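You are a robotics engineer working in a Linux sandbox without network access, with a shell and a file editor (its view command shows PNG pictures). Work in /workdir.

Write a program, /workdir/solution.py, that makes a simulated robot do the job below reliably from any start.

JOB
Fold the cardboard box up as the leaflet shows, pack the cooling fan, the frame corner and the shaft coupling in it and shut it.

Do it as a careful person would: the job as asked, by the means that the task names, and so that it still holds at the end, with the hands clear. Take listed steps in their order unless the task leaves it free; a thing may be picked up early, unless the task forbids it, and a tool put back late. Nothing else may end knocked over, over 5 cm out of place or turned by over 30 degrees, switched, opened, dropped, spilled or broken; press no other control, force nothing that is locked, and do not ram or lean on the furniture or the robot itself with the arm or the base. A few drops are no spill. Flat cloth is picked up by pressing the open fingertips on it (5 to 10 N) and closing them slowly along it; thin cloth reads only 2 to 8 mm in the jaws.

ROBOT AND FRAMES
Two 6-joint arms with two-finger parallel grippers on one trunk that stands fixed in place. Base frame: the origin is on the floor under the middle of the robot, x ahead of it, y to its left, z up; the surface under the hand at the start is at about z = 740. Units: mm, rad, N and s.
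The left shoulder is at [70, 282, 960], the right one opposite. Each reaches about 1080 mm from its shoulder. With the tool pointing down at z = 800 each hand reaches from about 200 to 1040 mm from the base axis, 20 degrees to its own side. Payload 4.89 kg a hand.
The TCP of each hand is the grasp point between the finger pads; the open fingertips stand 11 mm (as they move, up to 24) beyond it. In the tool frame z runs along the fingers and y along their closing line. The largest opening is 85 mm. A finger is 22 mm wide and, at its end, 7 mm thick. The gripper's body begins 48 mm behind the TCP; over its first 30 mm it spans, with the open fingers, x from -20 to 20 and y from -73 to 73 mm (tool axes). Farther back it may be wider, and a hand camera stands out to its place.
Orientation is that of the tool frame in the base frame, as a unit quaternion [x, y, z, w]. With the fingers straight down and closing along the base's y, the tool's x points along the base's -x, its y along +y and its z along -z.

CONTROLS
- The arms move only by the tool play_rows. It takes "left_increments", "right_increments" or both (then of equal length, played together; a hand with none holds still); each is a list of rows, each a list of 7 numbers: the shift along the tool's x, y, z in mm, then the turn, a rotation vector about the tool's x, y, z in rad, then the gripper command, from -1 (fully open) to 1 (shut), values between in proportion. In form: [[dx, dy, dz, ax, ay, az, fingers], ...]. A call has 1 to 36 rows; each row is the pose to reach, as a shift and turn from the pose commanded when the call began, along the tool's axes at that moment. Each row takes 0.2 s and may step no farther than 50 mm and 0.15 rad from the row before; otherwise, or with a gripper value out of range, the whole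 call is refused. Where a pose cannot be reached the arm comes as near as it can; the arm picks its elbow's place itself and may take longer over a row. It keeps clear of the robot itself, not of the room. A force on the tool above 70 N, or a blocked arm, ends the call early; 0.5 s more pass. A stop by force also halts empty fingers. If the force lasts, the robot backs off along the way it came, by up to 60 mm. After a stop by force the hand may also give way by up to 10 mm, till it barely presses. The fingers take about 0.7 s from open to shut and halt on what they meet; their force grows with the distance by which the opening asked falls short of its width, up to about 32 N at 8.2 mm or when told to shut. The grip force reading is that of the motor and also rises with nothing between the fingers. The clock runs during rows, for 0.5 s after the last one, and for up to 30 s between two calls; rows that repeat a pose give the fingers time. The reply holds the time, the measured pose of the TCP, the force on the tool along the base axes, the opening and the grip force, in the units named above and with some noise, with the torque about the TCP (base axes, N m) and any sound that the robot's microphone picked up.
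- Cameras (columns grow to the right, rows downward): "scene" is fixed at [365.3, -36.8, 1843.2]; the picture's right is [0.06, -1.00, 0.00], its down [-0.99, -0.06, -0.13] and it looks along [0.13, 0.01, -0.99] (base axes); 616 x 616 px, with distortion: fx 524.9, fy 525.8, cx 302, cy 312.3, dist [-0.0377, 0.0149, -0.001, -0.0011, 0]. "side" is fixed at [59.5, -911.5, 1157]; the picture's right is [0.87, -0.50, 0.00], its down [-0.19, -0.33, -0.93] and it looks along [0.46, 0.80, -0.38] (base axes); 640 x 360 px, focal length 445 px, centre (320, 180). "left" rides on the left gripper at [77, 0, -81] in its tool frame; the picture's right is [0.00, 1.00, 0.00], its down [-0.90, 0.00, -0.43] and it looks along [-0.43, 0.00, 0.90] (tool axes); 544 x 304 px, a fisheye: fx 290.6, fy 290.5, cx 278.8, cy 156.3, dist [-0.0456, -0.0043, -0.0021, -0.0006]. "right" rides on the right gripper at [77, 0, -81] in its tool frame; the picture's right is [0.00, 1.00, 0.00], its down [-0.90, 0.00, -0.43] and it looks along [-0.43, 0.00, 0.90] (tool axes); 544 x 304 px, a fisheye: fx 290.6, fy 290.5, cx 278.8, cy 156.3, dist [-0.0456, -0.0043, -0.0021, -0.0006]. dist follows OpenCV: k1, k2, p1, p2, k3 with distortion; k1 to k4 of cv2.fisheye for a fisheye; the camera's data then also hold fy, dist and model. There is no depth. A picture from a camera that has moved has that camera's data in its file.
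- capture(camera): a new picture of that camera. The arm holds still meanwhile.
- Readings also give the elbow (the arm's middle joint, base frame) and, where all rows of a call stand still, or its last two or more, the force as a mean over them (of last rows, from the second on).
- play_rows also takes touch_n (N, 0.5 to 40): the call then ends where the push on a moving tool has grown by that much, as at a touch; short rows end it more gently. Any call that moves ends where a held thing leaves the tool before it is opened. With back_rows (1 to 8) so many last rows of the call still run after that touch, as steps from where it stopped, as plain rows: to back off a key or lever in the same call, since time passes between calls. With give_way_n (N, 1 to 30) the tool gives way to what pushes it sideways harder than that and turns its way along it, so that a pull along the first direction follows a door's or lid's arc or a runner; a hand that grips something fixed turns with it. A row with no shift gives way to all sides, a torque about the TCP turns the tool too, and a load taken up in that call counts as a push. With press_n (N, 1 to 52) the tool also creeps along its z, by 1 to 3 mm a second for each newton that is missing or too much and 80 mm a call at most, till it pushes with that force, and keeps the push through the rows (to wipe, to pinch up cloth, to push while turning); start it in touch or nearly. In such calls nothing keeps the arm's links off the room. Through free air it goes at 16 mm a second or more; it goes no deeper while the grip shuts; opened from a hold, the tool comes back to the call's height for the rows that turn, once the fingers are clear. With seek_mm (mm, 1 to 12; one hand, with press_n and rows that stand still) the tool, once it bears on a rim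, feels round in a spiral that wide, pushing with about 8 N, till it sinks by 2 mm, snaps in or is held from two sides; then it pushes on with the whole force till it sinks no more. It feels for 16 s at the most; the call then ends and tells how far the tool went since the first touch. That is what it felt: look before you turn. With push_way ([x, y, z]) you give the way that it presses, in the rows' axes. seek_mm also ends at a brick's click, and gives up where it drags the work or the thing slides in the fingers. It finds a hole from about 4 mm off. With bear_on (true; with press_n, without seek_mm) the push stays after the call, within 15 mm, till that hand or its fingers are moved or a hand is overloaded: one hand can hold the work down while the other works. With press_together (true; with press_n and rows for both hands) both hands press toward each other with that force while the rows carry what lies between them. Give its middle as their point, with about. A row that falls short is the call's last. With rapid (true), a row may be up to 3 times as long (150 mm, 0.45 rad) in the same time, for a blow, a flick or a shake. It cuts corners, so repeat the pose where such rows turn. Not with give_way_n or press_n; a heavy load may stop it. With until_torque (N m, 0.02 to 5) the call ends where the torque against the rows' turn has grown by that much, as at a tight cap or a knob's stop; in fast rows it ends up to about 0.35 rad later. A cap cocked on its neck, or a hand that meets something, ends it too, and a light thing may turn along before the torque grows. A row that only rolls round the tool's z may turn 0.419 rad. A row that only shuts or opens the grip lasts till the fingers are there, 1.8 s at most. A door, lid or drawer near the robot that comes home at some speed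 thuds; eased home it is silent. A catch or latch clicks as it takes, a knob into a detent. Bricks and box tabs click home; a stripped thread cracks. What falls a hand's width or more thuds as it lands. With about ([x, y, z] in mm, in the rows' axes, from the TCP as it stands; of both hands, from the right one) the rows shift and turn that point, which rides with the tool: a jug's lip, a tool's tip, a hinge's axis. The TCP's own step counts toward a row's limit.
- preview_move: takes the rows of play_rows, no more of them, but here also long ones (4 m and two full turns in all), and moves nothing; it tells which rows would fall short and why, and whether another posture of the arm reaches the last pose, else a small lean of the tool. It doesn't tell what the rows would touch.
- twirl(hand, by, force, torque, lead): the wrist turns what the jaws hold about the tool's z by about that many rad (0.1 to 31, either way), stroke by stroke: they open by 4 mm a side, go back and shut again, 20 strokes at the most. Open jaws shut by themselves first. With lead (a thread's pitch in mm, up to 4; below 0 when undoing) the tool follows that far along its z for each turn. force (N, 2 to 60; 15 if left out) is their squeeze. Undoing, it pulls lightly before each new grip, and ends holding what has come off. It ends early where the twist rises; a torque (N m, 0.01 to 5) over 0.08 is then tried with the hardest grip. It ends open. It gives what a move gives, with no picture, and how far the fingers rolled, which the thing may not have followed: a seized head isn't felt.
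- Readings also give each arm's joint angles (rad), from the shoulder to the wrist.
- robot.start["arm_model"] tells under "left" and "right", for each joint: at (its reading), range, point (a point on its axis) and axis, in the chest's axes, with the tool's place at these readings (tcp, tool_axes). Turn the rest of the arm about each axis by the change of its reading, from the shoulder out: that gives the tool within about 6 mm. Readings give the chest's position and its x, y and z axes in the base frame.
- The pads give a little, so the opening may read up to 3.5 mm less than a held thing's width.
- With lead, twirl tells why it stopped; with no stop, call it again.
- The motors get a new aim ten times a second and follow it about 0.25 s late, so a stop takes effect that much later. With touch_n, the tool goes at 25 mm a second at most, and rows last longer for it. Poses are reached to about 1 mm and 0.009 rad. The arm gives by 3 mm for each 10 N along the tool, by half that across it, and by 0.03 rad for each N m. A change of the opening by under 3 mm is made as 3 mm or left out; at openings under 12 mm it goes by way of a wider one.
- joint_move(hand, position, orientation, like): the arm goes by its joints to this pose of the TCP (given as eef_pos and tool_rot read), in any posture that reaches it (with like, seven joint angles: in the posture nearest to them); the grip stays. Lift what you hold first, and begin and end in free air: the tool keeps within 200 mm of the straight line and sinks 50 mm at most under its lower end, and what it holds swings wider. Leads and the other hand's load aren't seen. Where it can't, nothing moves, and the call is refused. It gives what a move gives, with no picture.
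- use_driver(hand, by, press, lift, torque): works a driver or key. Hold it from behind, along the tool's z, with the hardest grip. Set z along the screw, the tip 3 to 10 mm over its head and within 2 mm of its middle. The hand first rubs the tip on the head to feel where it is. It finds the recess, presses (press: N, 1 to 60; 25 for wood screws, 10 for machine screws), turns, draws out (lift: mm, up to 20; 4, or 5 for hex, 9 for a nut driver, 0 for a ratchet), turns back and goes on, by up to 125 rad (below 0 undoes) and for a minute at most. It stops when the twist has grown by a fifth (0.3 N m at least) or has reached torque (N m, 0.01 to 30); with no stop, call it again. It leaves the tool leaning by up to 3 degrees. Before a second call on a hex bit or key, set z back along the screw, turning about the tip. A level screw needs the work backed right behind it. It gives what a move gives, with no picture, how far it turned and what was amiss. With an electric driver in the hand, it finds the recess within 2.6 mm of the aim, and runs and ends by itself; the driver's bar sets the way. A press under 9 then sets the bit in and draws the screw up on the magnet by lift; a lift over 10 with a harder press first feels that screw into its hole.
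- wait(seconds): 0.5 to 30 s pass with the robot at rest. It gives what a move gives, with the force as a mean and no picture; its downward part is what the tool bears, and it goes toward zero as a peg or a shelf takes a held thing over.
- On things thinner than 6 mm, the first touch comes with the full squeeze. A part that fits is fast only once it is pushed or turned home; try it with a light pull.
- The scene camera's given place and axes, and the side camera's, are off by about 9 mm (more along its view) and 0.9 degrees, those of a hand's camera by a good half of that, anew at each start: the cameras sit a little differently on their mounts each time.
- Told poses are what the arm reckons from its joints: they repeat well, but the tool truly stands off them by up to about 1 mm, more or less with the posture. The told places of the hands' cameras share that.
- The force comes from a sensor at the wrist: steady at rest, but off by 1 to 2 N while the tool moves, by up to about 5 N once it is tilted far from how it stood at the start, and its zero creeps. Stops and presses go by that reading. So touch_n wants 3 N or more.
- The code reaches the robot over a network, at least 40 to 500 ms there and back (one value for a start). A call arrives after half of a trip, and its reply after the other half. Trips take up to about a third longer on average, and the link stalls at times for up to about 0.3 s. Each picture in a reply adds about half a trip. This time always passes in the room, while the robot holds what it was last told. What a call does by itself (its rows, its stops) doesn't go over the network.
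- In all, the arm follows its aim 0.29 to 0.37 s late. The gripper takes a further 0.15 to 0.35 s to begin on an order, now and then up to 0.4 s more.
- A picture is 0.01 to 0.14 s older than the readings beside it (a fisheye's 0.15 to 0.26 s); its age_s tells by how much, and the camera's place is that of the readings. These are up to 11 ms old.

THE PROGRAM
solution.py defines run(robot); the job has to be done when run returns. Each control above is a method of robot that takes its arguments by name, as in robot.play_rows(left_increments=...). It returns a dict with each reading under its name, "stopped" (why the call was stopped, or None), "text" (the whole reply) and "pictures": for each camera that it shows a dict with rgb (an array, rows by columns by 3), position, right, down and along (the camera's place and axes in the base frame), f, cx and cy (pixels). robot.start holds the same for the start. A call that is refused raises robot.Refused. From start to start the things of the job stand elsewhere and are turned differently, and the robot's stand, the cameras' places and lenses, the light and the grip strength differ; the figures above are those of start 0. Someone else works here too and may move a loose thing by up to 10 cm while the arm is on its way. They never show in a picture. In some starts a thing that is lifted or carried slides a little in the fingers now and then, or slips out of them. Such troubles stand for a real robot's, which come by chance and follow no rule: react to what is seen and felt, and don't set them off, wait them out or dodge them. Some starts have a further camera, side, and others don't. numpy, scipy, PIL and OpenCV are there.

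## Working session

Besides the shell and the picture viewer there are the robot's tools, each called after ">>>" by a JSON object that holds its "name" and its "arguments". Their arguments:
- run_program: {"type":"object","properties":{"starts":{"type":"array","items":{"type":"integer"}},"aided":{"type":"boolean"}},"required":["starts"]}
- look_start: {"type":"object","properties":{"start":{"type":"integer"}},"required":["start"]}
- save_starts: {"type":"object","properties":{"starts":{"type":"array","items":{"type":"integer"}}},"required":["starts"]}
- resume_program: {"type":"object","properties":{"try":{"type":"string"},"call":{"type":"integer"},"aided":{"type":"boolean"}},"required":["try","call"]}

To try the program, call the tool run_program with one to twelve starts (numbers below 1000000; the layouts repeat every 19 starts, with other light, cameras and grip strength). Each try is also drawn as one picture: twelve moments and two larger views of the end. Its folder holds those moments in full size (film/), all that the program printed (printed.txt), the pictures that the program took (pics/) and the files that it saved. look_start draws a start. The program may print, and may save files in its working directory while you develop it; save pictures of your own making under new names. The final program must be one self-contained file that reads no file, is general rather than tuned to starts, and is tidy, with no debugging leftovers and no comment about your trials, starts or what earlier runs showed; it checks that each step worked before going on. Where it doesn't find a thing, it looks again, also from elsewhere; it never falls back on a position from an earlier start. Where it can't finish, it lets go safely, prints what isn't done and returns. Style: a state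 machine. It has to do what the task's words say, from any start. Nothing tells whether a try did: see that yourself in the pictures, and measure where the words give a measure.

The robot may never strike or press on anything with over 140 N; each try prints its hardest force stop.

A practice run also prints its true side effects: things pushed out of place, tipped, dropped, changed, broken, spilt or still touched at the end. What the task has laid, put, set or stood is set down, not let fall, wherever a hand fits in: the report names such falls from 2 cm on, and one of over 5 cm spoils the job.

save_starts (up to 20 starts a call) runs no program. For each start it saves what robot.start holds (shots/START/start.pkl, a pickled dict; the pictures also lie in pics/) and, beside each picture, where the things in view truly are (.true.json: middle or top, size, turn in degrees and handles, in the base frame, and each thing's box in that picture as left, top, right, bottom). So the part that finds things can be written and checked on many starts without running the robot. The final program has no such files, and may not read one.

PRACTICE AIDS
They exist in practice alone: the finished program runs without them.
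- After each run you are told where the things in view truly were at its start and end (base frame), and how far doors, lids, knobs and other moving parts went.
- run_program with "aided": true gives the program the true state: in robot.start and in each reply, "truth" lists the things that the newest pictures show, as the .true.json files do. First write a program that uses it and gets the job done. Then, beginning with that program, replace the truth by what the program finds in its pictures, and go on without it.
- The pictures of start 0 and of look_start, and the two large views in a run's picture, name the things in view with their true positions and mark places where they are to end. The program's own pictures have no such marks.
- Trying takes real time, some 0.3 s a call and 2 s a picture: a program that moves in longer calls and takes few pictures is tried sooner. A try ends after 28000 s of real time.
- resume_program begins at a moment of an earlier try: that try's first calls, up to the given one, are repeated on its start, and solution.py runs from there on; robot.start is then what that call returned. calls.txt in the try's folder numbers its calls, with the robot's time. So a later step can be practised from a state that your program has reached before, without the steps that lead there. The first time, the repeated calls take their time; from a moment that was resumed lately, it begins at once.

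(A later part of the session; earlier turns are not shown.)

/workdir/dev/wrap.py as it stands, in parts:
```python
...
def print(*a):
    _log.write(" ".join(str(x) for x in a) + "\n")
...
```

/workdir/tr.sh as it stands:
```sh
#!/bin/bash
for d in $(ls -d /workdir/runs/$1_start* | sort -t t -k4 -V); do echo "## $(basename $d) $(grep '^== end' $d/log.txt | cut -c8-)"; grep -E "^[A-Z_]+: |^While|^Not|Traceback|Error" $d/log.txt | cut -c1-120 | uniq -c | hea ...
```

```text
truly, at the end (base frame, mm): cardboard box middle [558.0, -255.0, 741.0], turned 180.0 degrees; cooling fan middle [612.0, -260.0, 753.0], turned -90.0 degrees; cardboard box inside top [558.0, -257.0, 743.0], turned 180.0 degrees; frame corner middle [558.0, -278.0, 757.0], turned -91.0 degrees; shaft coupling middle [504.0, -261.0, 758.0], turned -80.0 degrees; cardboard box wall top middle [558.0, -177.0, 797.0], turned to 88.7 degrees (shut 90.0, open 0.0); cardboard box lid middle [558.0, -263.0, 799.0], turned to 90.6 degrees (shut 90.0, open 0.0); cardboard box lid flap middle [558.0, -185.0, 778.0], turned to 88.9 degrees (shut 90.0, open 0.0); cardboard box right front ear middle [491.0, -177.0, 769.0], turned to 89.6 degrees (shut 90.0, open 0.0); cardboard box inner wall middle [558.0, -181.0, 770.0], turned to 90.5 degrees (shut 90.0, open 0.0); cardboard box front wall middle [558.0, -174.0, 769.0], turned to 89.5 degrees (shut 90.0, open 0.0); cardboard box right lid wing middle [467.0, -259.0, 778.0], turned to 92.1 degrees (shut 90.0, open 0.0); cardboard box right side middle [461.0, -255.0, 769.0], turned to 89.6 degrees (shut 90.0, open 0.0); cardboard box left front ear middle [625.0, -177.0, 769.0], turned to 89.6 degrees (shut 90.0, open 0.0); cardboard box left lid wing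 middle [649.0, -259.0, 778.0], turned to 92.9 degrees (shut 90.0, open 0.0); cardboard box left side middle [655.0, -256.0, 769.0], turned to 89.8 degrees (shut 90.0, open 0.0)
truly, parts that move: cardboard box back wall turns from 90 (shut) to 0 (open) degrees: -0 at the start, -0.1 to 90.5 on the way, 87.6 at the end; cardboard box left back ear turns from 90 (shut) to 0 (open) degrees: 0 at the start, -57.3 to 156.7 on the way, 89.5 at the end; cardboard box left side turns from 90 (shut) to 0 (open) degrees: 0 at the start, 0 to 152.7 on the way, 89.8 at the end; cardboard box lid turns from 90 (shut) to 0 (open) degrees: 0 at the start, -1.3 to 90.6 on the way, 90.6 at the end; cardboard box right back ear turns from 90 (shut) to 0 (open) degrees: 0 at the start, -51 to 156.9 on the way, 89.5 at the end; cardboard box left lid wing turns from 90 (shut) to 0 (open) degrees: 0 at the start, 0 to 93.8 on the way, 92.9 at the end; cardboard box right side turns from 90 (shut) to 0 (open) degrees: 0 at the start, 0 to 150.5 on the way, 89.6 at the end; cardboard box front wall turns from 90 (shut) to 0 (open) degrees: -0 at the start, -0 to 90.5 on the way, 89.5 at the end

start 26: the program ran to its end; ended at 756 s after 318 calls; force stops 1, the hardest at 70 N; side effects: none; picture: runs/053_start26/film.png
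truly, at the start (base frame, mm): cardboard box middle [423.0, -250.0, 741.0], turned 155.0 degrees; cooling fan middle [356.0, 69.0, 758.0], turned 140.0 degrees; cardboard box inside top [423.0, -251.0, 743.0], turned 155.0 degrees; frame corner middle [417.0, 128.0, 762.0], turned 126.0 degrees; shaft coupling middle [478.0, 187.0, 763.0], turned 134.0 degrees; cardboard box leaflet middle [743.0, -226.0, 873.0], turned -88.0 degrees; cardboard box left front ear middle [581.0, -205.0, 741.0], turned to -0.0 degrees (shut 90.0, open 0.0); cardboard box left side middle [536.0, -302.0, 741.0], turned to 0.0 degrees (shut 90.0, open 0.0); printed cone middle [910.0, 330.0, 775.0], turned -90.0 degrees; trial print middle [930.0, 250.0, 785.0], turned -76.0 degrees; teal filament reel middle [880.0, 495.0, 773.0], turned -70.0 degrees; cardboard box left back ear middle [490.0, -400.0, 741.0], turned to 0.0 degrees (shut 90.0, open 0.0); cardboard box front wall middle [470.0, -151.0, 741.0], turned to -0.0 degrees (shut 90.0, open 0.0); cardboard box wall top middle [483.0, -123.0, 741.0], turned to -0.0 degrees (shut 90.0, open 0.0); cardboard box inner wall middle [496.0, -95.0, 741.0], turned to -0.0 degrees (shut 90.0, open 0.0); cardboard box back wall middle [377.0, -349.0, 741.0], turned to -0.0 degrees (shut 90.0, open 0.0)
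truly, at the end (base frame, mm): cardboard box middle [481.0, -298.0, 741.0], turned -170.0 degrees; cooling fan middle [532.0, -292.0, 753.0], turned 100.0 degrees; cardboard box inside top [481.0, -300.0, 743.0], turned -170.0 degrees; frame corner middle [478.0, -283.0, 757.0], turned 99.0 degrees; shaft coupling middle [478.0, 187.0, 763.0], turned 134.0 degrees; cardboard box lid flap middle [528.0, -561.0, 866.0], turned to 52.7 degrees (shut 90.0, open 0.0); cardboard box right lid wing middle [425.0, -500.0, 826.0], turned to 93.3 degrees (shut 90.0, open 0.0); cardboard box lid middle [515.0, -491.0, 806.0], turned to -0.8 degrees (shut 90.0, open 0.0); cardboard box wall top middle [467.0, -221.0, 797.0], turned to 87.5 degrees (shut 90.0, open 0.0); cardboard box left lid wing middle [603.0, -468.0, 826.0], turned to 93.7 degrees (shut 90.0, open 0.0); cardboard box right front ear middle [400.0, -233.0, 769.0], turned to 89.6 degrees (shut 90.0, open 0.0); cardboard box inner wall middle [467.0, -225.0, 770.0], turned to 91.7 degrees (shut 90.0, open 0.0); cardboard box front wall middle [466.0, -218.0, 769.0], turned to 89.5 degrees (shut 90.0, open 0.0); cardboard box left front ear middle [533.0, -209.0, 769.0], turned to 89.6 degrees (shut 90.0, open 0.0); cardboard box right side middle [385.0, -315.0, 769.0], turned to 89.6 degrees (shut 90.0, open 0.0); cardboard box left side middle [576.0, -281.0, 769.0], turned to 90.0 degrees (shut 90.0, open 0.0)
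truly, parts that move: cardboard box left front ear turns from 90 (shut) to 0 (open) degrees: -0 at the start, -59 to 157.3 on the way, 89.6 at the end; cardboard box left side turns from 90 (shut) to 0 (open) degrees: 0 at the start, 0 to 153.3 on the way, 90 at the end; cardboard box left back ear turns from 90 (shut) to 0 (open) degrees: 0 at the start, -59 to 157 on the way, 85.1 at the end; cardboard box front wall turns from 90 (shut) to 0 (open) degrees: -0 at the start, -0 to 90.5 on the way, 89.5 at the end; cardboard box wall top turns from 90 (shut) to 0 (open) degrees: -0 at the start, -0 to 98 on the way, 87.5 at the end; cardboard box inner wall turns from 90 (shut) to 0 (open) degrees: -0 at the start, -0 to 109.5 on the way, 91.7 at the end; cardboard box back wall turns from 90 (shut) to 0 (open) degrees: -0 at the start, -0.5 to 84.6 on the way, 29.7 at the end; cardboard box lid turns from 90 (shut) to 0 (open) degrees: 0 at the start, -1 to 0.3 on the way, -0.8 at the end

start 41: the program ran to its end; ended at 733 s after 302 calls; force stops 0; side effects: none; picture: runs/053_start41/film.png
truly, at the start (base frame, mm): cardboard box middle [506.0, -252.0, 741.0], turned -158.0 degrees; cooling fan middle [594.0, 83.0, 758.0], turned -142.0 degrees; cardboard box inside top [507.0, -254.0, 743.0], turned -158.0 degrees; frame corner middle [549.0, 155.0, 762.0], turned -156.0 degrees; shaft coupling middle [504.0, 228.0, 763.0], turned -148.0 degrees; cardboard box leaflet middle [810.0, -258.0, 873.0], turned -84.0 degrees; spares board middle [549.0, 155.0, 744.0], turned -148.0 degrees; cardboard box left back ear middle [661.0, -306.0, 741.0], turned to 0.0 degrees (shut 90.0, open 0.0); cardboard box left lid wing middle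 [692.0, -412.0, 741.0], turned to 0.0 degrees (shut 90.0, open 0.0); cardboard box back wall middle [547.0, -354.0, 741.0], turned to -0.0 degrees (shut 90.0, open 0.0); cardboard box lid middle [585.0, -450.0, 741.0], turned to 0.0 degrees (shut 90.0, open 0.0); cardboard box left side middle [621.0, -206.0, 741.0], turned to 0.0 degrees (shut 90.0, open 0.0); cardboard box lid flap middle [622.0, -543.0, 741.0], turned to 0.0 degrees (shut 90.0, open 0.0); cardboard box right lid wing middle [481.0, -495.0, 741.0], turned to 0.0 degrees (shut 90.0, open 0.0); cardboard box right back ear middle [431.0, -398.0, 741.0], turned to 0.0 degrees (shut 90.0, open 0.0); cardboard box left front ear middle [581.0, -106.0, 741.0], turned to -0.0 degrees (shut 90.0, open 0.0)
truly, at the end (base frame, mm): cardboard box middle [560.0, -254.0, 741.0], turned 179.0 degrees; cooling fan middle [609.0, -261.0, 753.0], turned -92.0 degrees; cardboard box inside top [560.0, -256.0, 743.0], turned 179.0 degrees; frame corner middle [556.0, -277.0, 757.0], turned -92.0 degrees; shaft coupling middle [506.0, -258.0, 758.0], turned -149.0 degrees; cardboard box wall top middle [560.0, -175.0, 796.0], turned to 90.6 degrees (shut 90.0, open 0.0); cardboard box lid middle [560.0, -261.0, 798.0], turned to 91.5 degrees (shut 90.0, open 0.0); cardboard box lid flap middle [560.0, -184.0, 776.0], turned to 88.1 degrees (shut 90.0, open 0.0); cardboard box right front ear middle [493.0, -175.0, 769.0], turned to 89.6 degrees (shut 90.0, open 0.0); cardboard box front wall middle [560.0, -172.0, 769.0], turned to 89.5 degrees (shut 90.0, open 0.0); cardboard box inner wall middle [560.0, -179.0, 769.0], turned to 88.7 degrees (shut 90.0, open 0.0); cardboard box right lid wing middle [468.0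, -256.0, 776.0], turned to 92.3 degrees (shut 90.0, open 0.0); cardboard box right side middle [463.0, -253.0, 769.0], turned to 89.4 degrees (shut 90.0, open 0.0); cardboard box left front ear middle [628.0, -176.0, 769.0], turned to 89.6 degrees (shut 90.0, open 0.0); cardboard box left lid wing middle [651.0, -258.0, 776.0], turned to 92.7 degrees (shut 90.0, open 0.0); cardboard box left side middle [656.0, -255.0, 769.0], turned to 89.7 degrees (shut 90.0, open 0.0)
truly, parts that move: cardboard box left back ear turns from 90 (shut) to 0 (open) degrees: 0 at the start, -59.7 to 157.2 on the way, 89.5 at the end; cardboard box left lid wing turns from 90 (shut) to 0 (open) degrees: 0 at the start, 0 to 93.6 on the way, 92.7 at the end; cardboard box back wall turns from 90 (shut) to 0 (open) degrees: -0 at the start, -0 to 90.5 on the way, 87.6 at the end; cardboard box lid turns from 90 (shut) to 0 (open) degrees: 0 at the start, -1.2 to 91.5 on the way, 91.5 at the end; cardboard box left side turns from 90 (shut) to 0 (open) degrees: 0 at the start, 0 to 153.5 on the way, 89.7 at the end; cardboard box lid flap turns from 90 (shut) to 0 (open) degrees: 0 at the start, 0 to 105.9 on the way, 88.1 at the end; cardboard box right lid wing turns from 90 (shut) to 0 (open) degrees: 0 at the start, 0 to 93.3 on the way, 92.3 at the end; cardboard box right back ear turns from 90 (shut) to 0 (open) degrees: 0 at the start, -52.1 to 156.6 on the way, 89.5 at the end

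start 57: the program ran to its end; ended at 731 s after 290 calls; force stops 0; side effects: none; picture: runs/053_start57/film.png
truly, at the start (base frame, mm): cardboard box middle [424.0, -193.0, 741.0], turned 179.0 degrees; cooling fan middle [617.0, 293.0, 758.0], turned -7.0 degrees; cardboard box inside top [424.0, -195.0, 743.0], turned 179.0 degrees; frame corner middle [598.0, 210.0, 762.0], turned -21.0 degrees; shaft coupling middle [578.0, 127.0, 763.0], turned -13.0 degrees; spares board middle [598.0, 210.0, 744.0], turned -13.0 degrees; cardboard box left back ear middle [546.0, -303.0, 741.0], turned to 0.0 degrees (shut 90.0, open 0.0); cardboard box left side middle [548.0, -195.0, 741.0], turned to 0.0 degrees (shut 90.0, open 0.0); cardboard box leaflet middle [814.0, -259.0, 873.0], turned -94.0 degrees; cardboard box back wall middle [422.0, -303.0, 741.0], turned to -0.0 degrees (shut 90.0, open 0.0); cardboard box left lid wing middle [534.0, -412.0, 741.0], turned to 0.0 degrees (shut 90.0, open 0.0); cardboard box left front ear middle [549.0, -88.0, 741.0], turned to -0.0 degrees (shut 90.0, open 0.0); cardboard box inner wall middle [426.0, -23.0, 741.0], turned to -0.0 degrees (shut 90.0, open 0.0); cardboard box lid middle [421.0, -407.0, 741.0], turned to 0.0 degrees (shut 90.0, open 0.0); cardboard box wall top middle [426.0, -53.0, 741.0], turned to -0.0 degrees (shut 90.0, open 0.0); cardboard box front wall middle [425.0, -84.0, 741.0], turned to -0.0 degrees (shut 90.0, open 0.0)
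truly, at the end (base frame, mm): cardboard box middle [550.0, -59.0, 741.0], turned -180.0 degrees; cooling fan middle [602.0, -64.0, 753.0], turned -89.0 degrees; cardboard box inside top [550.0, -61.0, 743.0], turned -180.0 degrees; frame corner middle [547.0, -82.0, 757.0], turned -91.0 degrees; shaft coupling middle [498.0, -63.0, 758.0], turned -14.0 degrees; cardboard box wall top middle [550.0, 19.0, 796.0], turned to 90.7 degrees (shut 90.0, open 0.0); cardboard box lid middle [550.0, -66.0, 797.0], turned to 91.8 degrees (shut 90.0, open 0.0); cardboard box lid flap middle [550.0, 11.0, 775.0], turned to 87.9 degrees (shut 90.0, open 0.0); cardboard box right front ear middle [483.0, 19.0, 769.0], turned to 89.6 degrees (shut 90.0, open 0.0); cardboard box front wall middle [550.0, 23.0, 769.0], turned to 89.5 degrees (shut 90.0, open 0.0); cardboard box inner wall middle [550.0, 15.0, 769.0], turned to 88.5 degrees (shut 90.0, open 0.0); cardboard box right lid wing middle [459.0, -63.0, 776.0], turned to 92.5 degrees (shut 90.0, open 0.0); cardboard box right side middle [454.0, -59.0, 769.0], turned to 89.7 degrees (shut 90.0, open 0.0); cardboard box left front ear middle [618.0, 19.0, 769.0], turned to 89.6 degrees (shut 90.0, open 0.0); cardboard box left lid wing middle [641.0, -63.0, 776.0], turned to 92.7 degrees (shut 90.0, open 0.0); cardboard box left side middle [647.0, -59.0, 769.0], turned to 89.8 degrees (shut 90.0, open 0.0)
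truly, parts that move: cardboard box left back ear turns from 90 (shut) to 0 (open) degrees: 0 at the start, -61.6 to 156.3 on the way, 89.5 at the end; cardboard box left side turns from 90 (shut) to 0 (open) degrees: 0 at the start, 0 to 154.2 on the way, 89.8 at the end; cardboard box back wall turns from 90 (shut) to 0 (open) degrees: -0 at the start, -0.1 to 90.5 on the way, 87.7 at the end; cardboard box left lid wing turns from 90 (shut) to 0 (open) degrees: 0 at the start, 0 to 93.8 on the way, 92.7 at the end; cardboard box left front ear turns from 90 (shut) to 0 (open) degrees: -0 at the start, -61.6 to 157 on the way, 89.6 at the end; cardboard box inner wall turns from 90 (shut) to 0 (open) degrees: -0 at the start, -0 to 108.7 on the way, 88.5 at the end; cardboard box lid turns from 90 (shut) to 0 (open) degrees: 0 at the start, -1.1 to 91.8 on the way, 91.8 at the end; cardboard box wall top turns from 90 (shut) to 0 (open) degrees: -0 at the start, -0 to 98 on the way, 90.7 at the end

start 63: the program ran to its end; ended at 733 s after 346 calls; force stops 0; side effects: none; picture: runs/053_start63/film.png
truly, at the start (base frame, mm): cardboard box middle [456.0, -87.0, 741.0], turned 150.0 degrees; cooling fan middle [491.0, 194.0, 758.0], turned -150.0 degrees; cardboard box inside top [456.0, -88.0, 743.0], turned 150.0 degrees; frame corner middle [455.0, 271.0, 762.0], turned -164.0 degrees; shaft coupling middle [420.0, 348.0, 763.0], turned -156.0 degrees; cardboard box left front ear middle [618.0, -56.0, 741.0], turned to -0.0 degrees (shut 90.0, open 0.0); cardboard box left side middle [564.0, -149.0, 741.0], turned to -0.0 degrees (shut 90.0, open 0.0); cardboard box front wall middle [511.0, 8.0, 741.0], turned to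 -0.0 degrees (shut 90.0, open 0.0); cardboard box wall top middle [526.0, 34.0, 741.0], turned to -0.0 degrees (shut 90.0, open 0.0); cardboard box leaflet middle [809.0, -44.0, 873.0], turned -96.0 degrees; cardboard box inner wall middle [542.0, 61.0, 741.0], turned to 0.0 degrees (shut 90.0, open 0.0); spares board middle [455.0, 271.0, 744.0], turned -156.0 degrees; cardboard box left back ear middle [510.0, -242.0, 741.0], turned to 0.0 degrees (shut 90.0, open 0.0); cardboard box back wall middle [402.0, -182.0, 741.0], turned to -0.0 degrees (shut 90.0, open 0.0); cardboard box right front ear middle [403.0, 68.0, 741.0], turned to -0.0 degrees (shut 90.0, open 0.0); cardboard box right side middle [349.0, -25.0, 741.0], turned to 0.0 degrees (shut 90.0, open 0.0)
truly, at the end (base frame, mm): cardboard box middle [531.0, -27.0, 741.0], turned 179.0 degrees; cooling fan middle [580.0, -33.0, 753.0], turned -91.0 degrees; cardboard box inside top [531.0, -29.0, 743.0], turned 179.0 degrees; frame corner middle [526.0, -51.0, 757.0], turned -92.0 degrees; shaft coupling middle [470.0, -31.0, 756.0], turned 179.0 degrees; cardboard box wall top middle [532.0, 51.0, 797.0], turned to 89.0 degrees (shut 90.0, open 0.0); cardboard box lid middle [531.0, -34.0, 798.0], turned to 91.5 degrees (shut 90.0, open 0.0); cardboard box lid flap middle [532.0, 43.0, 776.0], turned to 88.1 degrees (shut 90.0, open 0.0); cardboard box right front ear middle [464.0, 52.0, 769.0], turned to 89.6 degrees (shut 90.0, open 0.0); cardboard box inner wall middle [532.0, 47.0, 770.0], turned to 90.3 degrees (shut 90.0, open 0.0); cardboard box front wall middle [532.0, 55.0, 769.0], turned to 89.5 degrees (shut 90.0, open 0.0); cardboard box right lid wing middle [440.0, -30.0, 776.0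], turned to 92.4 degrees (shut 90.0, open 0.0); cardboard box left front ear middle [599.0, 50.0, 769.0], turned to 89.6 degrees (shut 90.0, open 0.0); cardboard box right side middle [434.0, -26.0, 769.0], turned to 89.2 degrees (shut 90.0, open 0.0); cardboard box left lid wing middle [622.0, -32.0, 776.0], turned to 92.9 degrees (shut 90.0, open 0.0); cardboard box left side middle [628.0, -28.0, 769.0], turned to 89.4 degrees (shut 90.0, open 0.0)
truly, parts that move: cardboard box left front ear turns from 90 (shut) to 0 (open) degrees: -0 at the start, -52.8 to 156.1 on the way, 89.6 at the end; cardboard box left side turns from 90 (shut) to 0 (open) degrees: -0 at the start, -0 to 151.2 on the way, 89.4 at the end; cardboard box front wall turns from 90 (shut) to 0 (open) degrees: -0 at the start, -0.1 to 90.4 on the way, 89.5 at the end; cardboard box wall top turns from 90 (shut) to 0 (open) degrees: -0 at the start, -0 to 98 on the way, 89 at the end; cardboard box inner wall turns from 90 (shut) to 0 (open) degrees: 0 at the start, 0 to 109.3 on the way, 90.3 at the end; cardboard box left back ear turns from 90 (shut) to 0 (open) degrees: 0 at the start, -52.7 to 157.1 on the way, 89.5 at the end; cardboard box back wall turns from 90 (shut) to 0 (open) degrees: -0 at the start, -0.2 to 90.4 on the way, 87.7 at the end; cardboard box right front ear turns from 90 (shut) to 0 (open) degrees: -0 at the start, -47.2 to 157 on the way, 89.6 at the end
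```

```bash
cd /workdir; ./tr.sh 053 8; for s in 16 26 63; do echo "#### $s"; awk '/^== PACK/{f=1} f' runs/053_start$s/log.txt | grep -v " fit " | cut -c1-170 | head -${N:-0}; done; awk '/^== STAND/{f=1} f' runs/053_start16/log.txt | grep -v " fit " | cut -c1-150 | head -70
```

```text
## 053_start12 #284 664s pics 54 {'PACK0': 1}
      1 PACK: stopped in row 5 (left hand): the held thing left the tool; the commanded pose is now the measured one
## 053_start16 #287 622s pics 63 {'PACK1': 5}
      5 PACK: something is in the way of the left hand
      1 Not done: PACK, SHUT
## 053_start20 #291 726s pics 55 {'PACK1': 1}
      1 PACK: stopped in row 21 (left hand): the held thing left the tool; the commanded pose is now the measured one
## 053_start23 #274 673s pics 50 {}
## 053_start26 #318 756s pics 71 {'PACK2': 5}
      1 PACK: the shaft coupling is not in the left hand
      1 PACK: stopped in row 6 (left hand): the force on the tool passed its limit at 70 N (the readings are from after the stop
      3 PACK: something is in the way of the left hand
      1 Not done: PACK, SHUT
## 053_start32 #273 707s pics 49 {}
## 053_start41 #302 733s pics 58 {}
## 053_start57 #290 730s pics 53 {}
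## 053_start63 #346 732s pics 76 {'PACK2': 2}
      1 PACK: stopped in row 11 (left hand): the held thing left the tool; the commanded pose is now the measured one
      1 PACK: the shaft coupling is not in the left hand
## 053_start8 #286 675s pics 53 {}
#### 16
#### 26
#### 63
== STAND #207 500s pics 36 
    #208 504s L [ -1.3 -81.5  98.6] F[-0.4  0.   1.1] w0    tilt 30
    #209 506s L [-39.2  89.8 235.2] F[ 0.2 -0.3  0.2] w85    tilt 30
    #212 510s R [ 449.3 -356.9  236. ] F[-0.4  0.4 -0.6] w85    tilt 30
    #213 513s L [ -0.2  39.4 144.7] F[ 0.5 -0.1 -1. ] w40    tilt 30
    #214 515s L [ -0.1  39.2 110.7] F[ 0.7 -0.  -0.9] w40    tilt 30
    #215 517s L [  0.1  40.1 110.5] F[ 0.7  0.3 -0.9] w10  inner=95  tilt 30
    #216 519s L [ 0.5 78.1 34.9] F[-0.5 -0.3  0.1] w10    
    #217 522s L [ 0.5 78.  34.9] F[-0.2 -0.2  0.4] w10    
    #218 525s L [  0.5  78.  110.4] F[-0.1 -0.1 -0.4] w36    
    #219 527s L [-39.6  90.8 234.3] F[-0.1 -0.1  0.1] w85 R [ -41.  -255.   234.3] F[ 0.2  0.3 -0.7] w85    
    #222 530s L [412.2  44.  170.2] F[ 0.   0.2 -0.1] w85    
== PACK #223 530s pics 41 
    #224 532s L [340.9 287.8 154.7] F[ 0.  -0.2  0.2] w85    
  sight cooling fan left 0.97 [355.3 280.4] -18 err [0.3 0.4] yaw -19.0
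    #226 535s L [-0.4  0.3 60.6] F[-0.1 -0.3  0.6] w66    
    #227 537s L [-0.1  0.2 16.3] F[0.  0.3 0.3] w66    
    #228 539s L [0.5 0.3 7.8] F[ 0.4 -0.3  1.6] w66 stopped in row 6 (left hand): touch   
    #229 541s L [-0.9 -0.4 10.5] F[ 0.3 -0.3  0. ] w48    
    #230 543s L [-0.4 -0.8 10.8] F[-0.2 -0.1  0. ] w40    
    #231 545s L [-0.9 -0.7 83.1] F[-0.2  0.  -0.4] w40    
    #232 548s L [49.6 -4.6 81.3] F[-0.3  0.8  0. ] w40    
    #234 552s L [49.2 -4.6 17.4] F[-0.4  0.1  0.1] w40    
    #235 554s L [49.6 -4.3  5.4] F[-0.1  0.1  0.7] w40 stopped in row 8 (left hand): touch   
    #236 557s L [49.6 -4.3  7.9] F[-0.6 -0.1  0.1] w55    
    #237 558s L [ 49.8  -3.7 110.4] F[-0.   0.1 -0.1] w55    
    #238 561s L [412.9  44.  170.2] F[-0.1  0.2 -0.2] w85    
== PACK #239 561s pics 44 
    #240 563s L [558.8  85.6 154.4] F[0.  0.2 0.3] w85    
  sight frame corner left 0.49 [607.3  85.4] 6 err [ 288.3 -117.6] yaw -33.0
    #242 565s L [-0.2  0.3 60.2] F[ 0.1 -0.2  0.2] w68    
    #243 566s L [-0.3  0.4 52.6] F[ 0.   0.2 -0.2] w68 stopped in row 1 (left hand): touch   
PACK: something is in the way of the left hand
    #244 569s L [143.6  42.2 130.2] F[-0.   0.2 -0.2] w68 R [ -39.2 -257.3  284.2] F[-0.   0.4 -0.7] w85    
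    #245 571s L [-39.2  90.  235.3] F[ 0.  -0.1  0.1] w85 R [ -40.5 -255.2  235.3] F[-0.6  0.4 -0.4] w85    
== PACK #247 571s pics 47 
    #248 574s L [411.7  44.2 169.9] F[-0.1  0.4  0.5] w85    
    #250 576s L [561.   86.4 155.1] F[-0.3  0.3  0. ] w85    
  sight frame corner left 0.49 [608.8  85.4] 9 err [ 289.8 -117.6] yaw -33.0
    #252 578s L [ 0.2 -0.4 60.8] F[-0.2  0.2  0.4] w68    
    #253 579s L [ 0.  -0.6 56.9] F[-0.3  0.2  0.1] w68 stopped in row 1 (left hand): touch   
PACK: something is in the way of the left hand
    #254 581s L [145.3  41.1 130.1] F[-0.2 -0.  -0.2] w68 R [ -40.6 -254.9  285.1] F[-0.   0.4 -0.7] w85    
    #255 584s L [-39.   90.3 236.3] F[-0.2 -0.   0.2] w85 R [ -40.2 -254.7  235.5] F[-0.1  0.2 -0.5] w85    
== PACK #257 584s pics 51 
    #258 586s L [411.6  45.3 169.3] F[-0.2  0.   0.1] w85    
    #260 589s L [562.9  85.  155.2] F[-0.5  0.2  0.1] w85    
  sight frame corner left 0.49 [610.3  85.4] 9 err [ 291.3 -117.6] yaw -33.0
    #262 591s L [ 0.1  0.2 60.2] F[-0.5  0.2  0.5] w68    
    #263 592s L [-0.1 -0.2 58.9] F[-0.  -0.1  0. ] w68 stopped in row 1 (left hand): touch   
PACK: something is in the way of the left hand
    #264 594s L [146.9  41.4 130.5] F[-0.1 -0.2 -0.1] w68 R [ -40.1 -255.1  285.4] F[-0.2  0.4 -0.6] w85    
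    #265 597s L [-40.3  89.8 235. ] F[-0.3  0.2 -0.2] w85 R [ -40.2 -254.5  234.7] F[-0.   0.3 -0.5] w85    
== PACK #267 597s pics 55 
    #268 599s L [412.3  44.3 169.6] F[-0.1  0.3  0.2] w85    
    #270 601s L [563.7  84.9 154. ] F[-0.6  0.2 -0.2] w85    
  sight frame corner left 0.49 [611.8  86.9] 6 err [ 292.8 -116.1] yaw -33.0
    #272 603s L [ 0.7 -0.1 60.3] F[-0.1  0.2  0.3] w68    
    #273 605s L [-0.2 -0.4 53.6] F[ 0.   0.2 -0.3] w68 stopped in row 1 (left hand): touch   
PACK: something is in the way of the left hand
    #274 607s L [148.5  43.  129.9] F[-0.2  0.2 -0.4] w68 R [ -40.1 -254.7  284.2] F[ 0.1  0.7 -0.7] w85    
    #275 610s L [-40.3  89.4 235.4] F[0.2 0.1 0. ] w85 R [ -41.  -254.6  235.3] F[ 0.3  0.1 -0.3] w85    
== PACK #277 610s pics 59 
    #278 612s L [412.3  44.8 169.2] F[-0.5  0.5  0.3] w85    
    #280 614s L [565.   87.4 154.9] F[-0.5 -0.1  0.4] w85    
  sight frame corner left 0.50 [614.8  86.9] 6 err [ 295.8 -116.1] yaw -33.0
    #282 616s L [-0.3  0.4 60. ] F[-0.4  0.   0.3] w68    
    #283 617s L [-0.1 -0.2 55. ] F[ 0.1 -0.3  0.2] w68 stopped in row 1 (left hand): touch   
PACK: something is in the way of the left hand
    #284 620s L [151.2  43.3 130.5] F[0. 0. 0.] w68 R [ -40.5 -255.5  285.4] F[ 0.3  0.2 -0.7] w85    
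```

```bash
cd /workdir; grep sight runs/053_start16/log.txt | head -14 | cut -c1-120; ls runs/053_start16/pics | grep png | tr '\n' ' '; cat src/p2.py | sed -n 150,375p
```

```text
  sight cooling fan scene 0.83 [358.3 287.9] -15 err [3.3 7.9] yaw -19.0
  sight cooling fan left 0.19 [319.3 199.4] 15 err [-35.7 -80.6] yaw -19.0
  sight cooling fan left 0.17 [677.8 112.4] -36 err [ 322.8 -167.6] yaw -19.0
  sight cooling fan left 0.59 [355.3 281.9] -15 err [0.3 1.9] yaw -19.0
  sight frame corner scene 0.48 [613.3  88.4] 6 err [ 294.3 -114.6] yaw -33.0
  sight frame corner left 0.45 [614.8  -9.1] 15 err [ 295.8 -212.1] yaw -33.0
  sight frame corner left 0.49 [605.8  85.4] 9 err [ 286.8 -117.6] yaw -33.0
  sight frame corner left 0.47 [614.8  -1.6] 3 err [ 295.8 -204.6] yaw -33.0
  sight shaft coupling scene 0.18 [874.3 430.4] 0 err [590.3 304.4] yaw -25.0
  sight shaft coupling left 0.65 [284.8 125.9] 0 err [ 0.8 -0.1] yaw -25.0
  sight shaft coupling left 0.21 [731.8 310.4] 0 err [447.8 184.4] yaw -25.0
  sight shaft coupling left 0.20 [313.3 401.9] 0 err [ 29.3 275.9] yaw -25.0
  sight cooling fan left 0.97 [355.3 280.4] -18 err [0.3 0.4] yaw -19.0
  sight frame corner left 0.49 [607.3  85.4] 6 err [ 288.3 -117.6] yaw -33.0
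000_left.png 000_right.png 000_scene.png 000_side.png 002_scene.png 004_left.png 005_right.png 008_left.png 009_right.png 011_left.png 012_right.png 020_right.png 036_right.png 046_left.png 062_left.png 066_left.png 067_right.png 079_left.png 080_right.png 086_right.png 105_right.png 114_left.png 132_left.png 135_left.png 146_left.png 162_left.png 169_left.png 173_left.png 174_right.png 186_left.png 187_right.png 194_right.png 205_right.png 217_right.png 220_left.png 221_right.png 232_left.png 233_right.png 238_right.png 248_right.png 251_left.png 252_right.png 262_left.png 263_right.png 265_left.png 267_left.png 276_right.png 282_left.png 284_left.png 290_left.png 291_right.png 293_left.png 295_left.png 300_left.png 301_right.png 303_left.png 305_left.png 310_left.png 311_right.png 314_left.png 316_left.png 321_left.png 322_right.png 324_left.png 326_left.png 331_left.png 332_right.png         steps = np.arange(-span - 2, span + 2.1, 0.5)
        profile = along_normal(view.card, steps)
        fall = sum(profile[:, k:k - 8 or None] * w
                   for k, w in enumerate([0.2, 0.3, 0.3, 0.2, 0, -0.2, -0.3, -0.3, -0.2]))
        steps = steps[4:-4]
        rows = np.arange(len(at))
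        i = np.argmax((fall * (1 - 0.3 * (steps / span) ** 2))[:, 1:-1], 1) + 1
        before, peak, after = (fall[rows, i + k] for k in (-1, 0, 1))
        offset = steps[i] + np.clip(0.25 * (after - before) / (2 * peak - before - after).clip(1e-6), -0.5, 0.5)
        self.expected = keep.sum()
        keep &= peak > 0.15
        self.names, self.flat, self.normals = np.array(names)[keep], flat[keep], normals[keep]
        self.found = (at + offset[:, None] * normals)[keep]

    def errors(self, frames, pose, fix=None):
        points = self.flat.copy()
        for name in set(self.names):
            rows = self.names == name
            points[rows] = points[rows] @ frames[name][0].T + frames[name][1]
        return ((self.view.project(placed(pose, points), fix) - self.found) * self.normals).sum(1)


class BoxFit:
    """Pose and crease angles that best explain the box's edges in some views.

    The mounts of the cameras in `calibrate` are corrected along with them.  `quality` is the
    share of the silhouette that lies on edges of card."""

    def __init__(self, views, shape, pose, calibrate=(), spans=(12, 6, 3)):
        bent = [name for name in shape if shape[name]]
        usual = np.r_[[shape[name] for name in bent], np.zeros(6 * len(calibrate))]
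        spread = np.concatenate([[2.0] * len(bent)] + [camera.spread for camera in calibrate])
        values = np.concatenate([pose, usual[:len(bent)]] + [camera.fix for camera in calibrate])

        def unpack(v):
            return v[:3], {**shape, **dict(zip(bent, v[3:]))}, dict(zip(calibrate, v[3 + len(bent):].reshape(-1, 6)))

        def errors(v, scale):
            at, angles, fixes = unpack(v)
            frames = panel_frames(angles)
            e = np.concatenate([m.errors(frames, at, fixes.get(m.view.camera)) for m in matches])
            soft = np.sign(e) * scale * np.sqrt(np.log1p((e / scale) ** 2))
            return np.r_[soft, (v[3:] - usual) / spread, (v[:3] - pose) / 50]

        self.pose, self.shape = np.array(pose, float), dict(shape)
        for span in spans:
            matches = [EdgeMatch(view, self.shape, self.pose, span) for view in views]
            values = least_squares(errors, values, args=(span / 3,), max_nfev=8, ftol=1e-3).x
            self.pose, self.shape, fixes = unpack(values)
            for camera, fix in fixes.items():
                camera.fix = fix
        frames = panel_frames(self.shape)
        matched = np.array([(abs(m.errors(frames, self.pose)) < 1.5).sum() for m in matches])
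        expected = np.array([m.expected for m in matches])
        self.qualities = matched / np.maximum(expected, 50)
        self.quality = matched.sum() / max(expected.sum(), 50)


# `level` is the fingertips' height over the ground as they shut, `held` the opening with the part
# in them.  The corner is pinched above its base plate, by the wall that lies between the fingers.
Part = namedtuple("Part", "name size height level held slot")
FAN = Part("cooling fan", 40, 20, 1.5, (34, 44), (50, -4))
CORNER = Part("frame corner", 42, 28, 10, (2.5, 12), (-2, -4))
COUPLING = Part("shaft coupling", 25, 30, 1.5, (19, 33), (-52, -4))
PARTS = (FAN, CORNER, COUPLING)
FALLEN = {"size": 44, "level": 8, "held": (2.5, 47)}
Sighting = namedtuple("Sighting", "score at turn")


def ramp(values, zero, one):
    return np.clip((values - zero) / (one - zero), 0, 1).astype(np.float32)


class PartFinder:
    """Scores each spot of the table round a centre for how much it looks like one of the parts."""

    CELL, HALF, STAND = 1.5, 24, 7

    def __init__(self, view, hidden, centre, reach):
        self.view, self.centre = view, np.asarray(centre[:2], float)
        self.reach = self.CELL * round(reach / self.CELL)
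        self.shown = (1 - hidden).astype(np.float32)
        if view.camera.name in HANDS:
            rows, columns = np.indices(hidden.shape)
            self.shown *= (rows < 205) | ((abs(columns - view.data["cx"]) < 75) & (rows < 285))
        value, blue, green = view.colours()
        wood = min(np.percentile(blue, 35), -0.3)
        self.light = np.clip(np.log(value / np.median(value)), -1.1, 0.4).astype(np.float32)
        bluish = self.plan(cv2.erode(blue * (green < blue + 0.03) * (value > 0.3), disc(2)), 0)
        board = np.percentile(bluish[bluish > 0.02], 80) if (bluish > 0.02).sum() > 400 else 0.16
        self.grey = (ramp(blue, 0.72 * wood, 0.5 * wood) * ramp(green, 0.25, 0.15)
                     * ramp(blue, 0.75 * board - 0.005, 0.4 * board - 0.01))
        self.red = ramp(green - blue / 2, -0.08, -0.2)
        self.x, self.y = np.meshgrid(*[np.arange(-self.HALF, self.HALF + 1) * self.CELL] * 2)
        self.radius = np.hypot(self.x, self.y)

    def plan(self, feature, *heights):
        """A feature from above, as far as it shows at all of these heights."""
        reach = self.reach + self.HALF * self.CELL
        return np.min([self.view.from_above(feature * self.shown, self.centre, reach, self.CELL, self.STAND + z)
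                       for z in heights], 0)

    @staticmethod
    def mean(plan, region):
        return cv2.matchTemplate(plan, (region / region.sum()).astype(np.float32), cv2.TM_CCORR)

    def squares(self):
        for angle in range(-45, 45, 3):
            c, s = cs(angle)
            yield angle, abs(c * self.x + s * self.y), abs(c * self.y - s * self.x)

    def fan(self):
        """A pale hub among black blades, in a dark square frame with four bright screws."""
        light = self.plan(self.light, FAN.height)
        hub = self.mean(light, self.radius < 7) - self.mean(light, abs(self.radius - 14) < 4)
        spots = cv2.morphologyEx(light, cv2.MORPH_TOPHAT, disc(3))
        for angle, a, b in self.squares():
            yield angle, 0.6 * hub + 0.5 * self.mean(spots, np.hypot(a - 16.3, b - 16.3) < 2)

    def corner(self):
        """A pale grey square."""
        around = (self.plan(self.grey, 3, 14) + self.plan(self.grey, 3, 14, CORNER.height)) / 2
        body = around * (1 - self.plan(ramp(self.light, -0.6, -0.9), 20))
        for angle, a, b in self.squares():
            edge = np.maximum(a, b) - CORNER.size / 2
            inside = ramp(edge, self.CELL / 2, -self.CELL / 2)
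            yield angle, self.mean(body, inside) - self.mean(around, (1 - inside) * (edge < 6))

    def coupling(self):
        """A grey disc with a dark bore, over a red ring."""
        light, grey = self.plan(self.light, COUPLING.height), self.plan(self.grey, COUPLING.height)
        red = self.plan(self.red, COUPLING.height / 2)
        bore = self.mean(light, abs(self.radius - 8.5) < 2.5) - self.mean(light, self.radius < 3.3)
        top = self.mean(grey, self.radius < 12.5) - self.mean(grey, abs(self.radius - 15.5) < 2.5)
        ringed = 0.45 + 0.55 * ramp(self.mean(red, self.radius < 18), 0, 0.05)
        band = ramp(self.mean(red, np.exp(-(self.radius / 9) ** 2)), 0, 0.4)
        yield 0, ringed * (0.5 * bore.clip(0, 1) + 0.4 * top.clip(0, 1)) + 0.3 * band

    def stray(self, possible):
        """A part lying in any way: the nearest blob of a part's size and colours at a possible spot."""
        plan = self.plan(np.maximum(self.grey, self.red), -4, 12)[self.HALF:-self.HALF, self.HALF:-self.HALF]
        blobs = cv2.morphologyEx((plan > 0.5).astype(np.uint8), cv2.MORPH_OPEN, disc(3))
        best = Sighting(0, self.centre, 0)
        for contour in cv2.findContours(blobs, cv2.RETR_EXTERNAL, cv2.CHAIN_APPROX_SIMPLE)[0]:
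            middle, sides, angle = cv2.minAreaRect(contour)
            at = self.centre + np.array(middle) * self.CELL - self.reach
            score = 1 - 0.35 * np.linalg.norm(at - self.centre) / self.reach
            if 14 < min(sides) * self.CELL and 20 < max(sides) * self.CELL < 62 and score > best.score and possible(at):
                best = Sighting(score, at, wrap(angle, 90))
        return best

    def find(self, part):
        best = Sighting(-np.inf, self.centre, 0)
        for angle, scores in {FAN: self.fan, CORNER: self.corner, COUPLING: self.coupling}[part]():
            _, score, _, at = cv2.minMaxLoc(scores)
            if score > best.score:
                best = Sighting(score, self.centre + np.array(at) * self.CELL - self.reach, angle)
        return best


class Contents:
    """Where the box's plain floor shows the fine detail of things lying on it."""

    X, Y = np.meshgrid(np.arange(-110.0, 111), np.arange(-90.0, 91))

    def __init__(self, view, pose):
        floor = sample(view.rgb.mean(2), view.project(placed(pose, np.dstack([self.X, self.Y, 0 * self.X + CARD]))))
        fine, coarse = (cv2.GaussianBlur(np.log(floor + 0.2), (0, 0), sigma) for sigma in (1.3, 3))
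        self.detail = (abs(fine - coarse) > 0.045) & (abs(self.X - 5) < 79) & (abs(self.Y - 4) < 62)

    def gained(self, earlier):
        return (self.detail & (cv2.dilate(earlier.detail.astype(np.uint8), disc(5)) == 0)).sum() > 130

    def free_slot(self, part):
        """The spot nearest to the part's own slot where it and the fingers have room."""
        def cost(x):
            taken = (abs(self.X - x) < part.size / 2 + 3) & (abs(self.Y - part.slot[1]) < part.size / 2 + 16)
            return (self.detail & taken).sum() + abs(x - part.slot[0])

        return min(range(-56, 57, 2), key=cost), part.slot[1]


class Site:
    """A map of the table: where it has been seen to be bare."""

    CELL, CORNER, SIZE = 4.0, np.array([0.0, -1000.0]), (500, 300)

    def __init__(self):
        rows, columns = np.indices(self.SIZE)
        self.points = np.stack([columns, rows], -1) * self.CELL + self.CORNER
        self.bare = np.zeros(self.SIZE, np.uint8)
        self.under_box = np.zeros(self.SIZE, np.uint8)

    def add(self, view):
        value, blue, green = view.colours()
        wood = (blue < -0.2) & (blue > -0.95) & (green < -0.04) & (green > -0.36) & (value > 0.42)
        mat = (green > 0.25) & (blue < green + 0.03) & (value > 0.2)
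        seen = sample((wood | mat).astype(np.float32),
                      view.project(np.dstack([self.points, np.full(self.SIZE, TABLE_Z)])))
        near = np.linalg.norm(self.points - view.position[:2], axis=2) < 1.7 * (view.position[2] - TABLE_Z)
        self.bare |= cv2.morphologyEx(((seen > 0.5) & near).astype(np.uint8), cv2.MORPH_OPEN, disc(1))

    def add_blank(self, pose):
        for outline in panel_outlines({}):
            fill(self.under_box, (placed(pose, outline)[:, :2] - self.CORNER) / self.CELL)

    def depth(self, mask):
        """Distance from a region's border, positive inside."""
        inner, outer = (cv2.distanceTransform(m.astype(np.uint8), cv2.DIST_L2, 5) for m in (mask, ~mask))
        return (inner - outer - np.where(mask, 0.5, -0.5)).astype(np.float32) * self.CELL

    def update(self):
        free = cv2.morphologyEx(self.bare | self.under_box, cv2.MORPH_CLOSE, disc(2))
        labels = cv2.connectedComponents(free)[1]
        free = labels == np.bincount(labels[self.under_box > 0]).argmax()
        table = np.zeros(self.SIZE, np.uint8)
        cv2.fillConvexPoly(table, cv2.convexHull(cv2.findNonZero(self.bare * free)), 1)
        before_edge = (np.cumsum(cv2.erode(table, disc(2)), 1) == 0) & table.any(1, keepdims=True)
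        self.room, self.footing = self.depth(free | before_edge), self.depth(table > 0)

    def least(self, field, poses, points):
        """For each pose of the box, the least of a field over points of the box frame."""
        at = placed(np.asarray(poses, float).T[:, :, None], np.broadcast_to(points, (len(poses), *points.shape)))
        return sample(field, (at - self.CORNER) / self.CELL).min(1)
```

```bash
cd /workdir; awk '/^== PACK/{n++} n>=3' runs/053_start26/log.txt | grep -v " fit " | cut -c1-200 | head -42
```

```text
== PACK #258 645s pics 47 
    #259 650s L [839.3 249.2 152.5] F[-0.1 -1.  -0.2] w85    
  sight shaft coupling left 0.74 [916.1 342.7] 0 err [438.1 155.7] yaw 134.0
    #261 652s L [869.5 251.  155. ] F[-0.1 -0.9 -0.5] w85    
  sight shaft coupling left 0.52 [884.6 339.7] 0 err [406.6 152.7] yaw 134.0
    #263 654s L [ 1.   0.9 60.1] F[ 0.1 -0.8  0.1] w51    
    #264 657s L [-0.5 -1.1 16.6] F[ 0.1 -1.   0.2] w51    
    #265 659s L [-0.6 -1.1  1.9] F[ 0.1 -1.2 -0.5] w51 stopped in row 10 (left hand): touch   
    #266 661s L [0.5 0.4 4.7] F[ 0.2 -1.2 -0.5] w33    
    #267 664s L [0.5 0.4 3.9] F[ 0.2 -0.7 -0.2] w0    
PACK: the shaft coupling is not in the left hand
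    #268 667s L [505.3 559.7 129.7] F[-0.2 -1.1 -1.2] w0 R [ -40.9 -255.3  284.6] F[-1.4  0.6 -0.4] w85    
    #269 672s L [-41.6  92.  235.8] F[-0.  -1.3 -0.2] w85 R [ -40.5 -255.1  234.8] F[-1.1  0.4  0.4] w85    
== PACK #271 672s pics 51 
    #272 675s L [ 429.9 -297.   170.1] F[-0.1 -1.  -0.1] w85    
    #274 680s L [840.7 250.1 155.2] F[-0.4 -1.  -0.3] w85    
  sight shaft coupling left 0.72 [920.6 345.7] 0 err [442.6 158.7] yaw 134.0
    #276 682s L [874.1 250.9 154.6] F[ 0.  -0.9 -0.5] w85    
  sight shaft coupling left 0.68 [952.1 347.2] 0 err [474.1 160.2] yaw 134.0
    #278 684s L [ -4.7  -6.1 112.8] F[ 0.2 -1.5  0.1] w51 stopped in row 6 (left hand): the force on the tool passed its limit at 70 N (the readings are from after the stop)   
PACK: stopped in row 6 (left hand): the force on the tool passed its limit at 70 N (the readings are from after the stop); the commanded pose is now the measured one
    #279 686s L [566.2 550.5 161.6] F[ 0.4 -1.1 -0.8] w51 R [ -40.5 -255.1  285. ] F[-1.7  0.2  0. ] w85    
    #280 692s L [-40.   90.6 237.9] F[-0.1 -1.  -0.2] w85 R [ -40.1 -255.4  235.3] F[-1.1  0.2  0.3] w85    
== PACK #282 692s pics 56 
    #283 694s L [ 430.7 -295.9  170.1] F[-0.2 -0.3  0. ] w85    
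    #285 700s L [906.8 250.  153.9] F[ 0.2 -1.  -0.3] w85    
  sight shaft coupling left 0.52 [934.1 315.7] 0 err [456.1 128.7] yaw 134.0
    #287 701s L [887.1 251.5 155.1] F[ 0.3 -1.1  0. ] w85    
  sight shaft coupling left 0.52 [928.1 312.7] 0 err [450.1 125.7] yaw 134.0
    #289 704s L [ 1.1  1.4 70.1] F[-0.2  1.  14.7] w56    
    #290 706s L [ 0.9  1.7 71.5] F[0.  0.2 4.3] w55 stopped in row 1 (left hand): touch   
PACK: something is in the way of the left hand
    #291 708s L [543.4 525.4 127.2] F[-0.3 -1.2 -0.9] w52 R [ -39.7 -255.1  284.9] F[-1.4  0.6 -0.1] w85    
    #292 714s L [-40.3  90.5 237. ] F[-0.1 -0.9 -0.2] w85 R [ -40.3 -254.7  235.1] F[-0.9  0.7  0.4] w85    
== PACK #294 714s pics 61 
    #295 716s L [ 430.3 -296.3  169.8] F[ 0.4 -0.4 -0.1] w85    
    #297 721s L [883.5 249.6 154.1] F[-0.5 -1.5 -0.4] w85    
  sight shaft coupling left 0.53 [953.6 359.2] 0 err [475.6 172.2] yaw 134.0
    #299 723s L [906.2 251.3 155.5] F[-0.3 -1.  -0.7] w85    
  sight shaft coupling left 0.53 [932.6 314.2] 0 err [454.6 127.2] yaw 134.0
    #301 725s L [ 1.4  1.8 66.7] F[-0.9  2.8 13.9] w53    
    #302 727s L [ 1.8 -0.4 53. ] F[ 0.2 -1.   3.2] w54 stopped in row 1 (left hand): touch   
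```

```bash
cd /workdir; grep sight runs/053_start26/log.txt | head -14 | cut -c1-120; python3 - <<'P'
from PIL import Image
import glob
a=[Image.open(f'runs/053_start{s}/pics/{n}.png').convert('RGB') for s in (16,26) for n in ('002_scene','004_left','008_left')]
W=Image.new('RGB',(616*2+544,616*2))
for k in range(2):
    W.paste(a[3*k],(0,616*k)); W.paste(a[3*k+1],(616,616*k)); W.paste(a[3*k+2],(616,616*k+308))
W.paste(Image.open('runs/053_start16/pics/284_left.png'),(1160,0))
W.paste(Image.open('runs/053_start16/pics/011_left.png'),(1160,308))
fs=sorted(glob.glob('runs/053_start26/pics/*left.png')); print(fs[-22:])
W.paste(Image.open(fs[-20]),(1160,616)); W.paste(Image.open('runs/053_start26/pics/011_left.png'),(1160,616+308))
W.crop((0,0,1704,1232)).save('tmp/a.png')
P
```

```text
  sight cooling fan scene 0.72 [356.6  54.7] -39 err [  0.6 -14.3] yaw 140.0
  sight cooling fan left 0.56 [358.1  71.2] 6 err [2.1 2.2] yaw 140.0
  sight cooling fan left 0.19 [ 638.6 -233.3] 24 err [ 282.6 -302.3] yaw 140.0
  sight cooling fan left 0.22 [640.1 -66.8] -12 err [ 284.1 -135.8] yaw 140.0
  sight frame corner scene 0.48 [656.6 -50.3] 3 err [ 239.6 -178.3] yaw 126.0
  sight frame corner left 0.56 [421.1 125.2] 36 err [ 4.1 -2.8] yaw 126.0
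  sight frame corner left 0.49 [658.1 -39.8] 3 err [ 241.1 -167.8] yaw 126.0
  sight frame corner left 0.56 [421.1 125.2] 39 err [ 4.1 -2.8] yaw 126.0
  sight shaft coupling scene 0.52 [883.1 330.7] 0 err [405.1 143.7] yaw 134.0
  sight shaft coupling left 0.18 [ 625.1 -222.8] 0 err [ 147.1 -409.8] yaw 134.0
  sight shaft coupling left 0.19 [841.1 156.7] 0 err [363.1 -30.3] yaw 134.0
  sight shaft coupling left 0.52 [481.1 186.7] 0 err [ 3.1 -0.3] yaw 134.0
  sight cooling fan left 1.00 [358.1  69.7] -39 err [2.1 0.7] yaw 140.0
  sight frame corner left 0.70 [416.6 126.7] 39 err [-0.4 -1.3] yaw 126.0
['runs/053_start26/pics/285_left.png', 'runs/053_start26/pics/287_left.png', 'runs/053_start26/pics/302_left.png', 'runs/053_start26/pics/304_left.png', 'runs/053_start26/pics/306_left.png', 'runs/053_start26/pics/315_left.png', 'runs/053_start26/pics/318_left.png', 'runs/053_start26/pics/320_left.png', 'runs/053_start26/pics/322_left.png', 'runs/053_start26/pics/326_left.png', 'runs/053_start26/pics/329_left.png', 'runs/053_start26/pics/331_left.png', 'runs/053_start26/pics/333_left.png', 'runs/053_start26/pics/339_left.png', 'runs/053_start26/pics/342_left.png', 'runs/053_start26/pics/344_left.png', 'runs/053_start26/pics/346_left.png', 'runs/053_start26/pics/351_left.png', 'runs/053_start26/pics/354_left.png', 'runs/053_start26/pics/357_left.png', 'runs/053_start26/pics/359_left.png', 'runs/053_start26/pics/364_left.png']Traceback (most recent call last):
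  File "<stdin>", line 10, in <module>
    fp = builtins.open(filename, "rb")
FileNotFoundError: [Errno 2] No such file or directory: 'runs/053_start26/pics/011_left.png'
```

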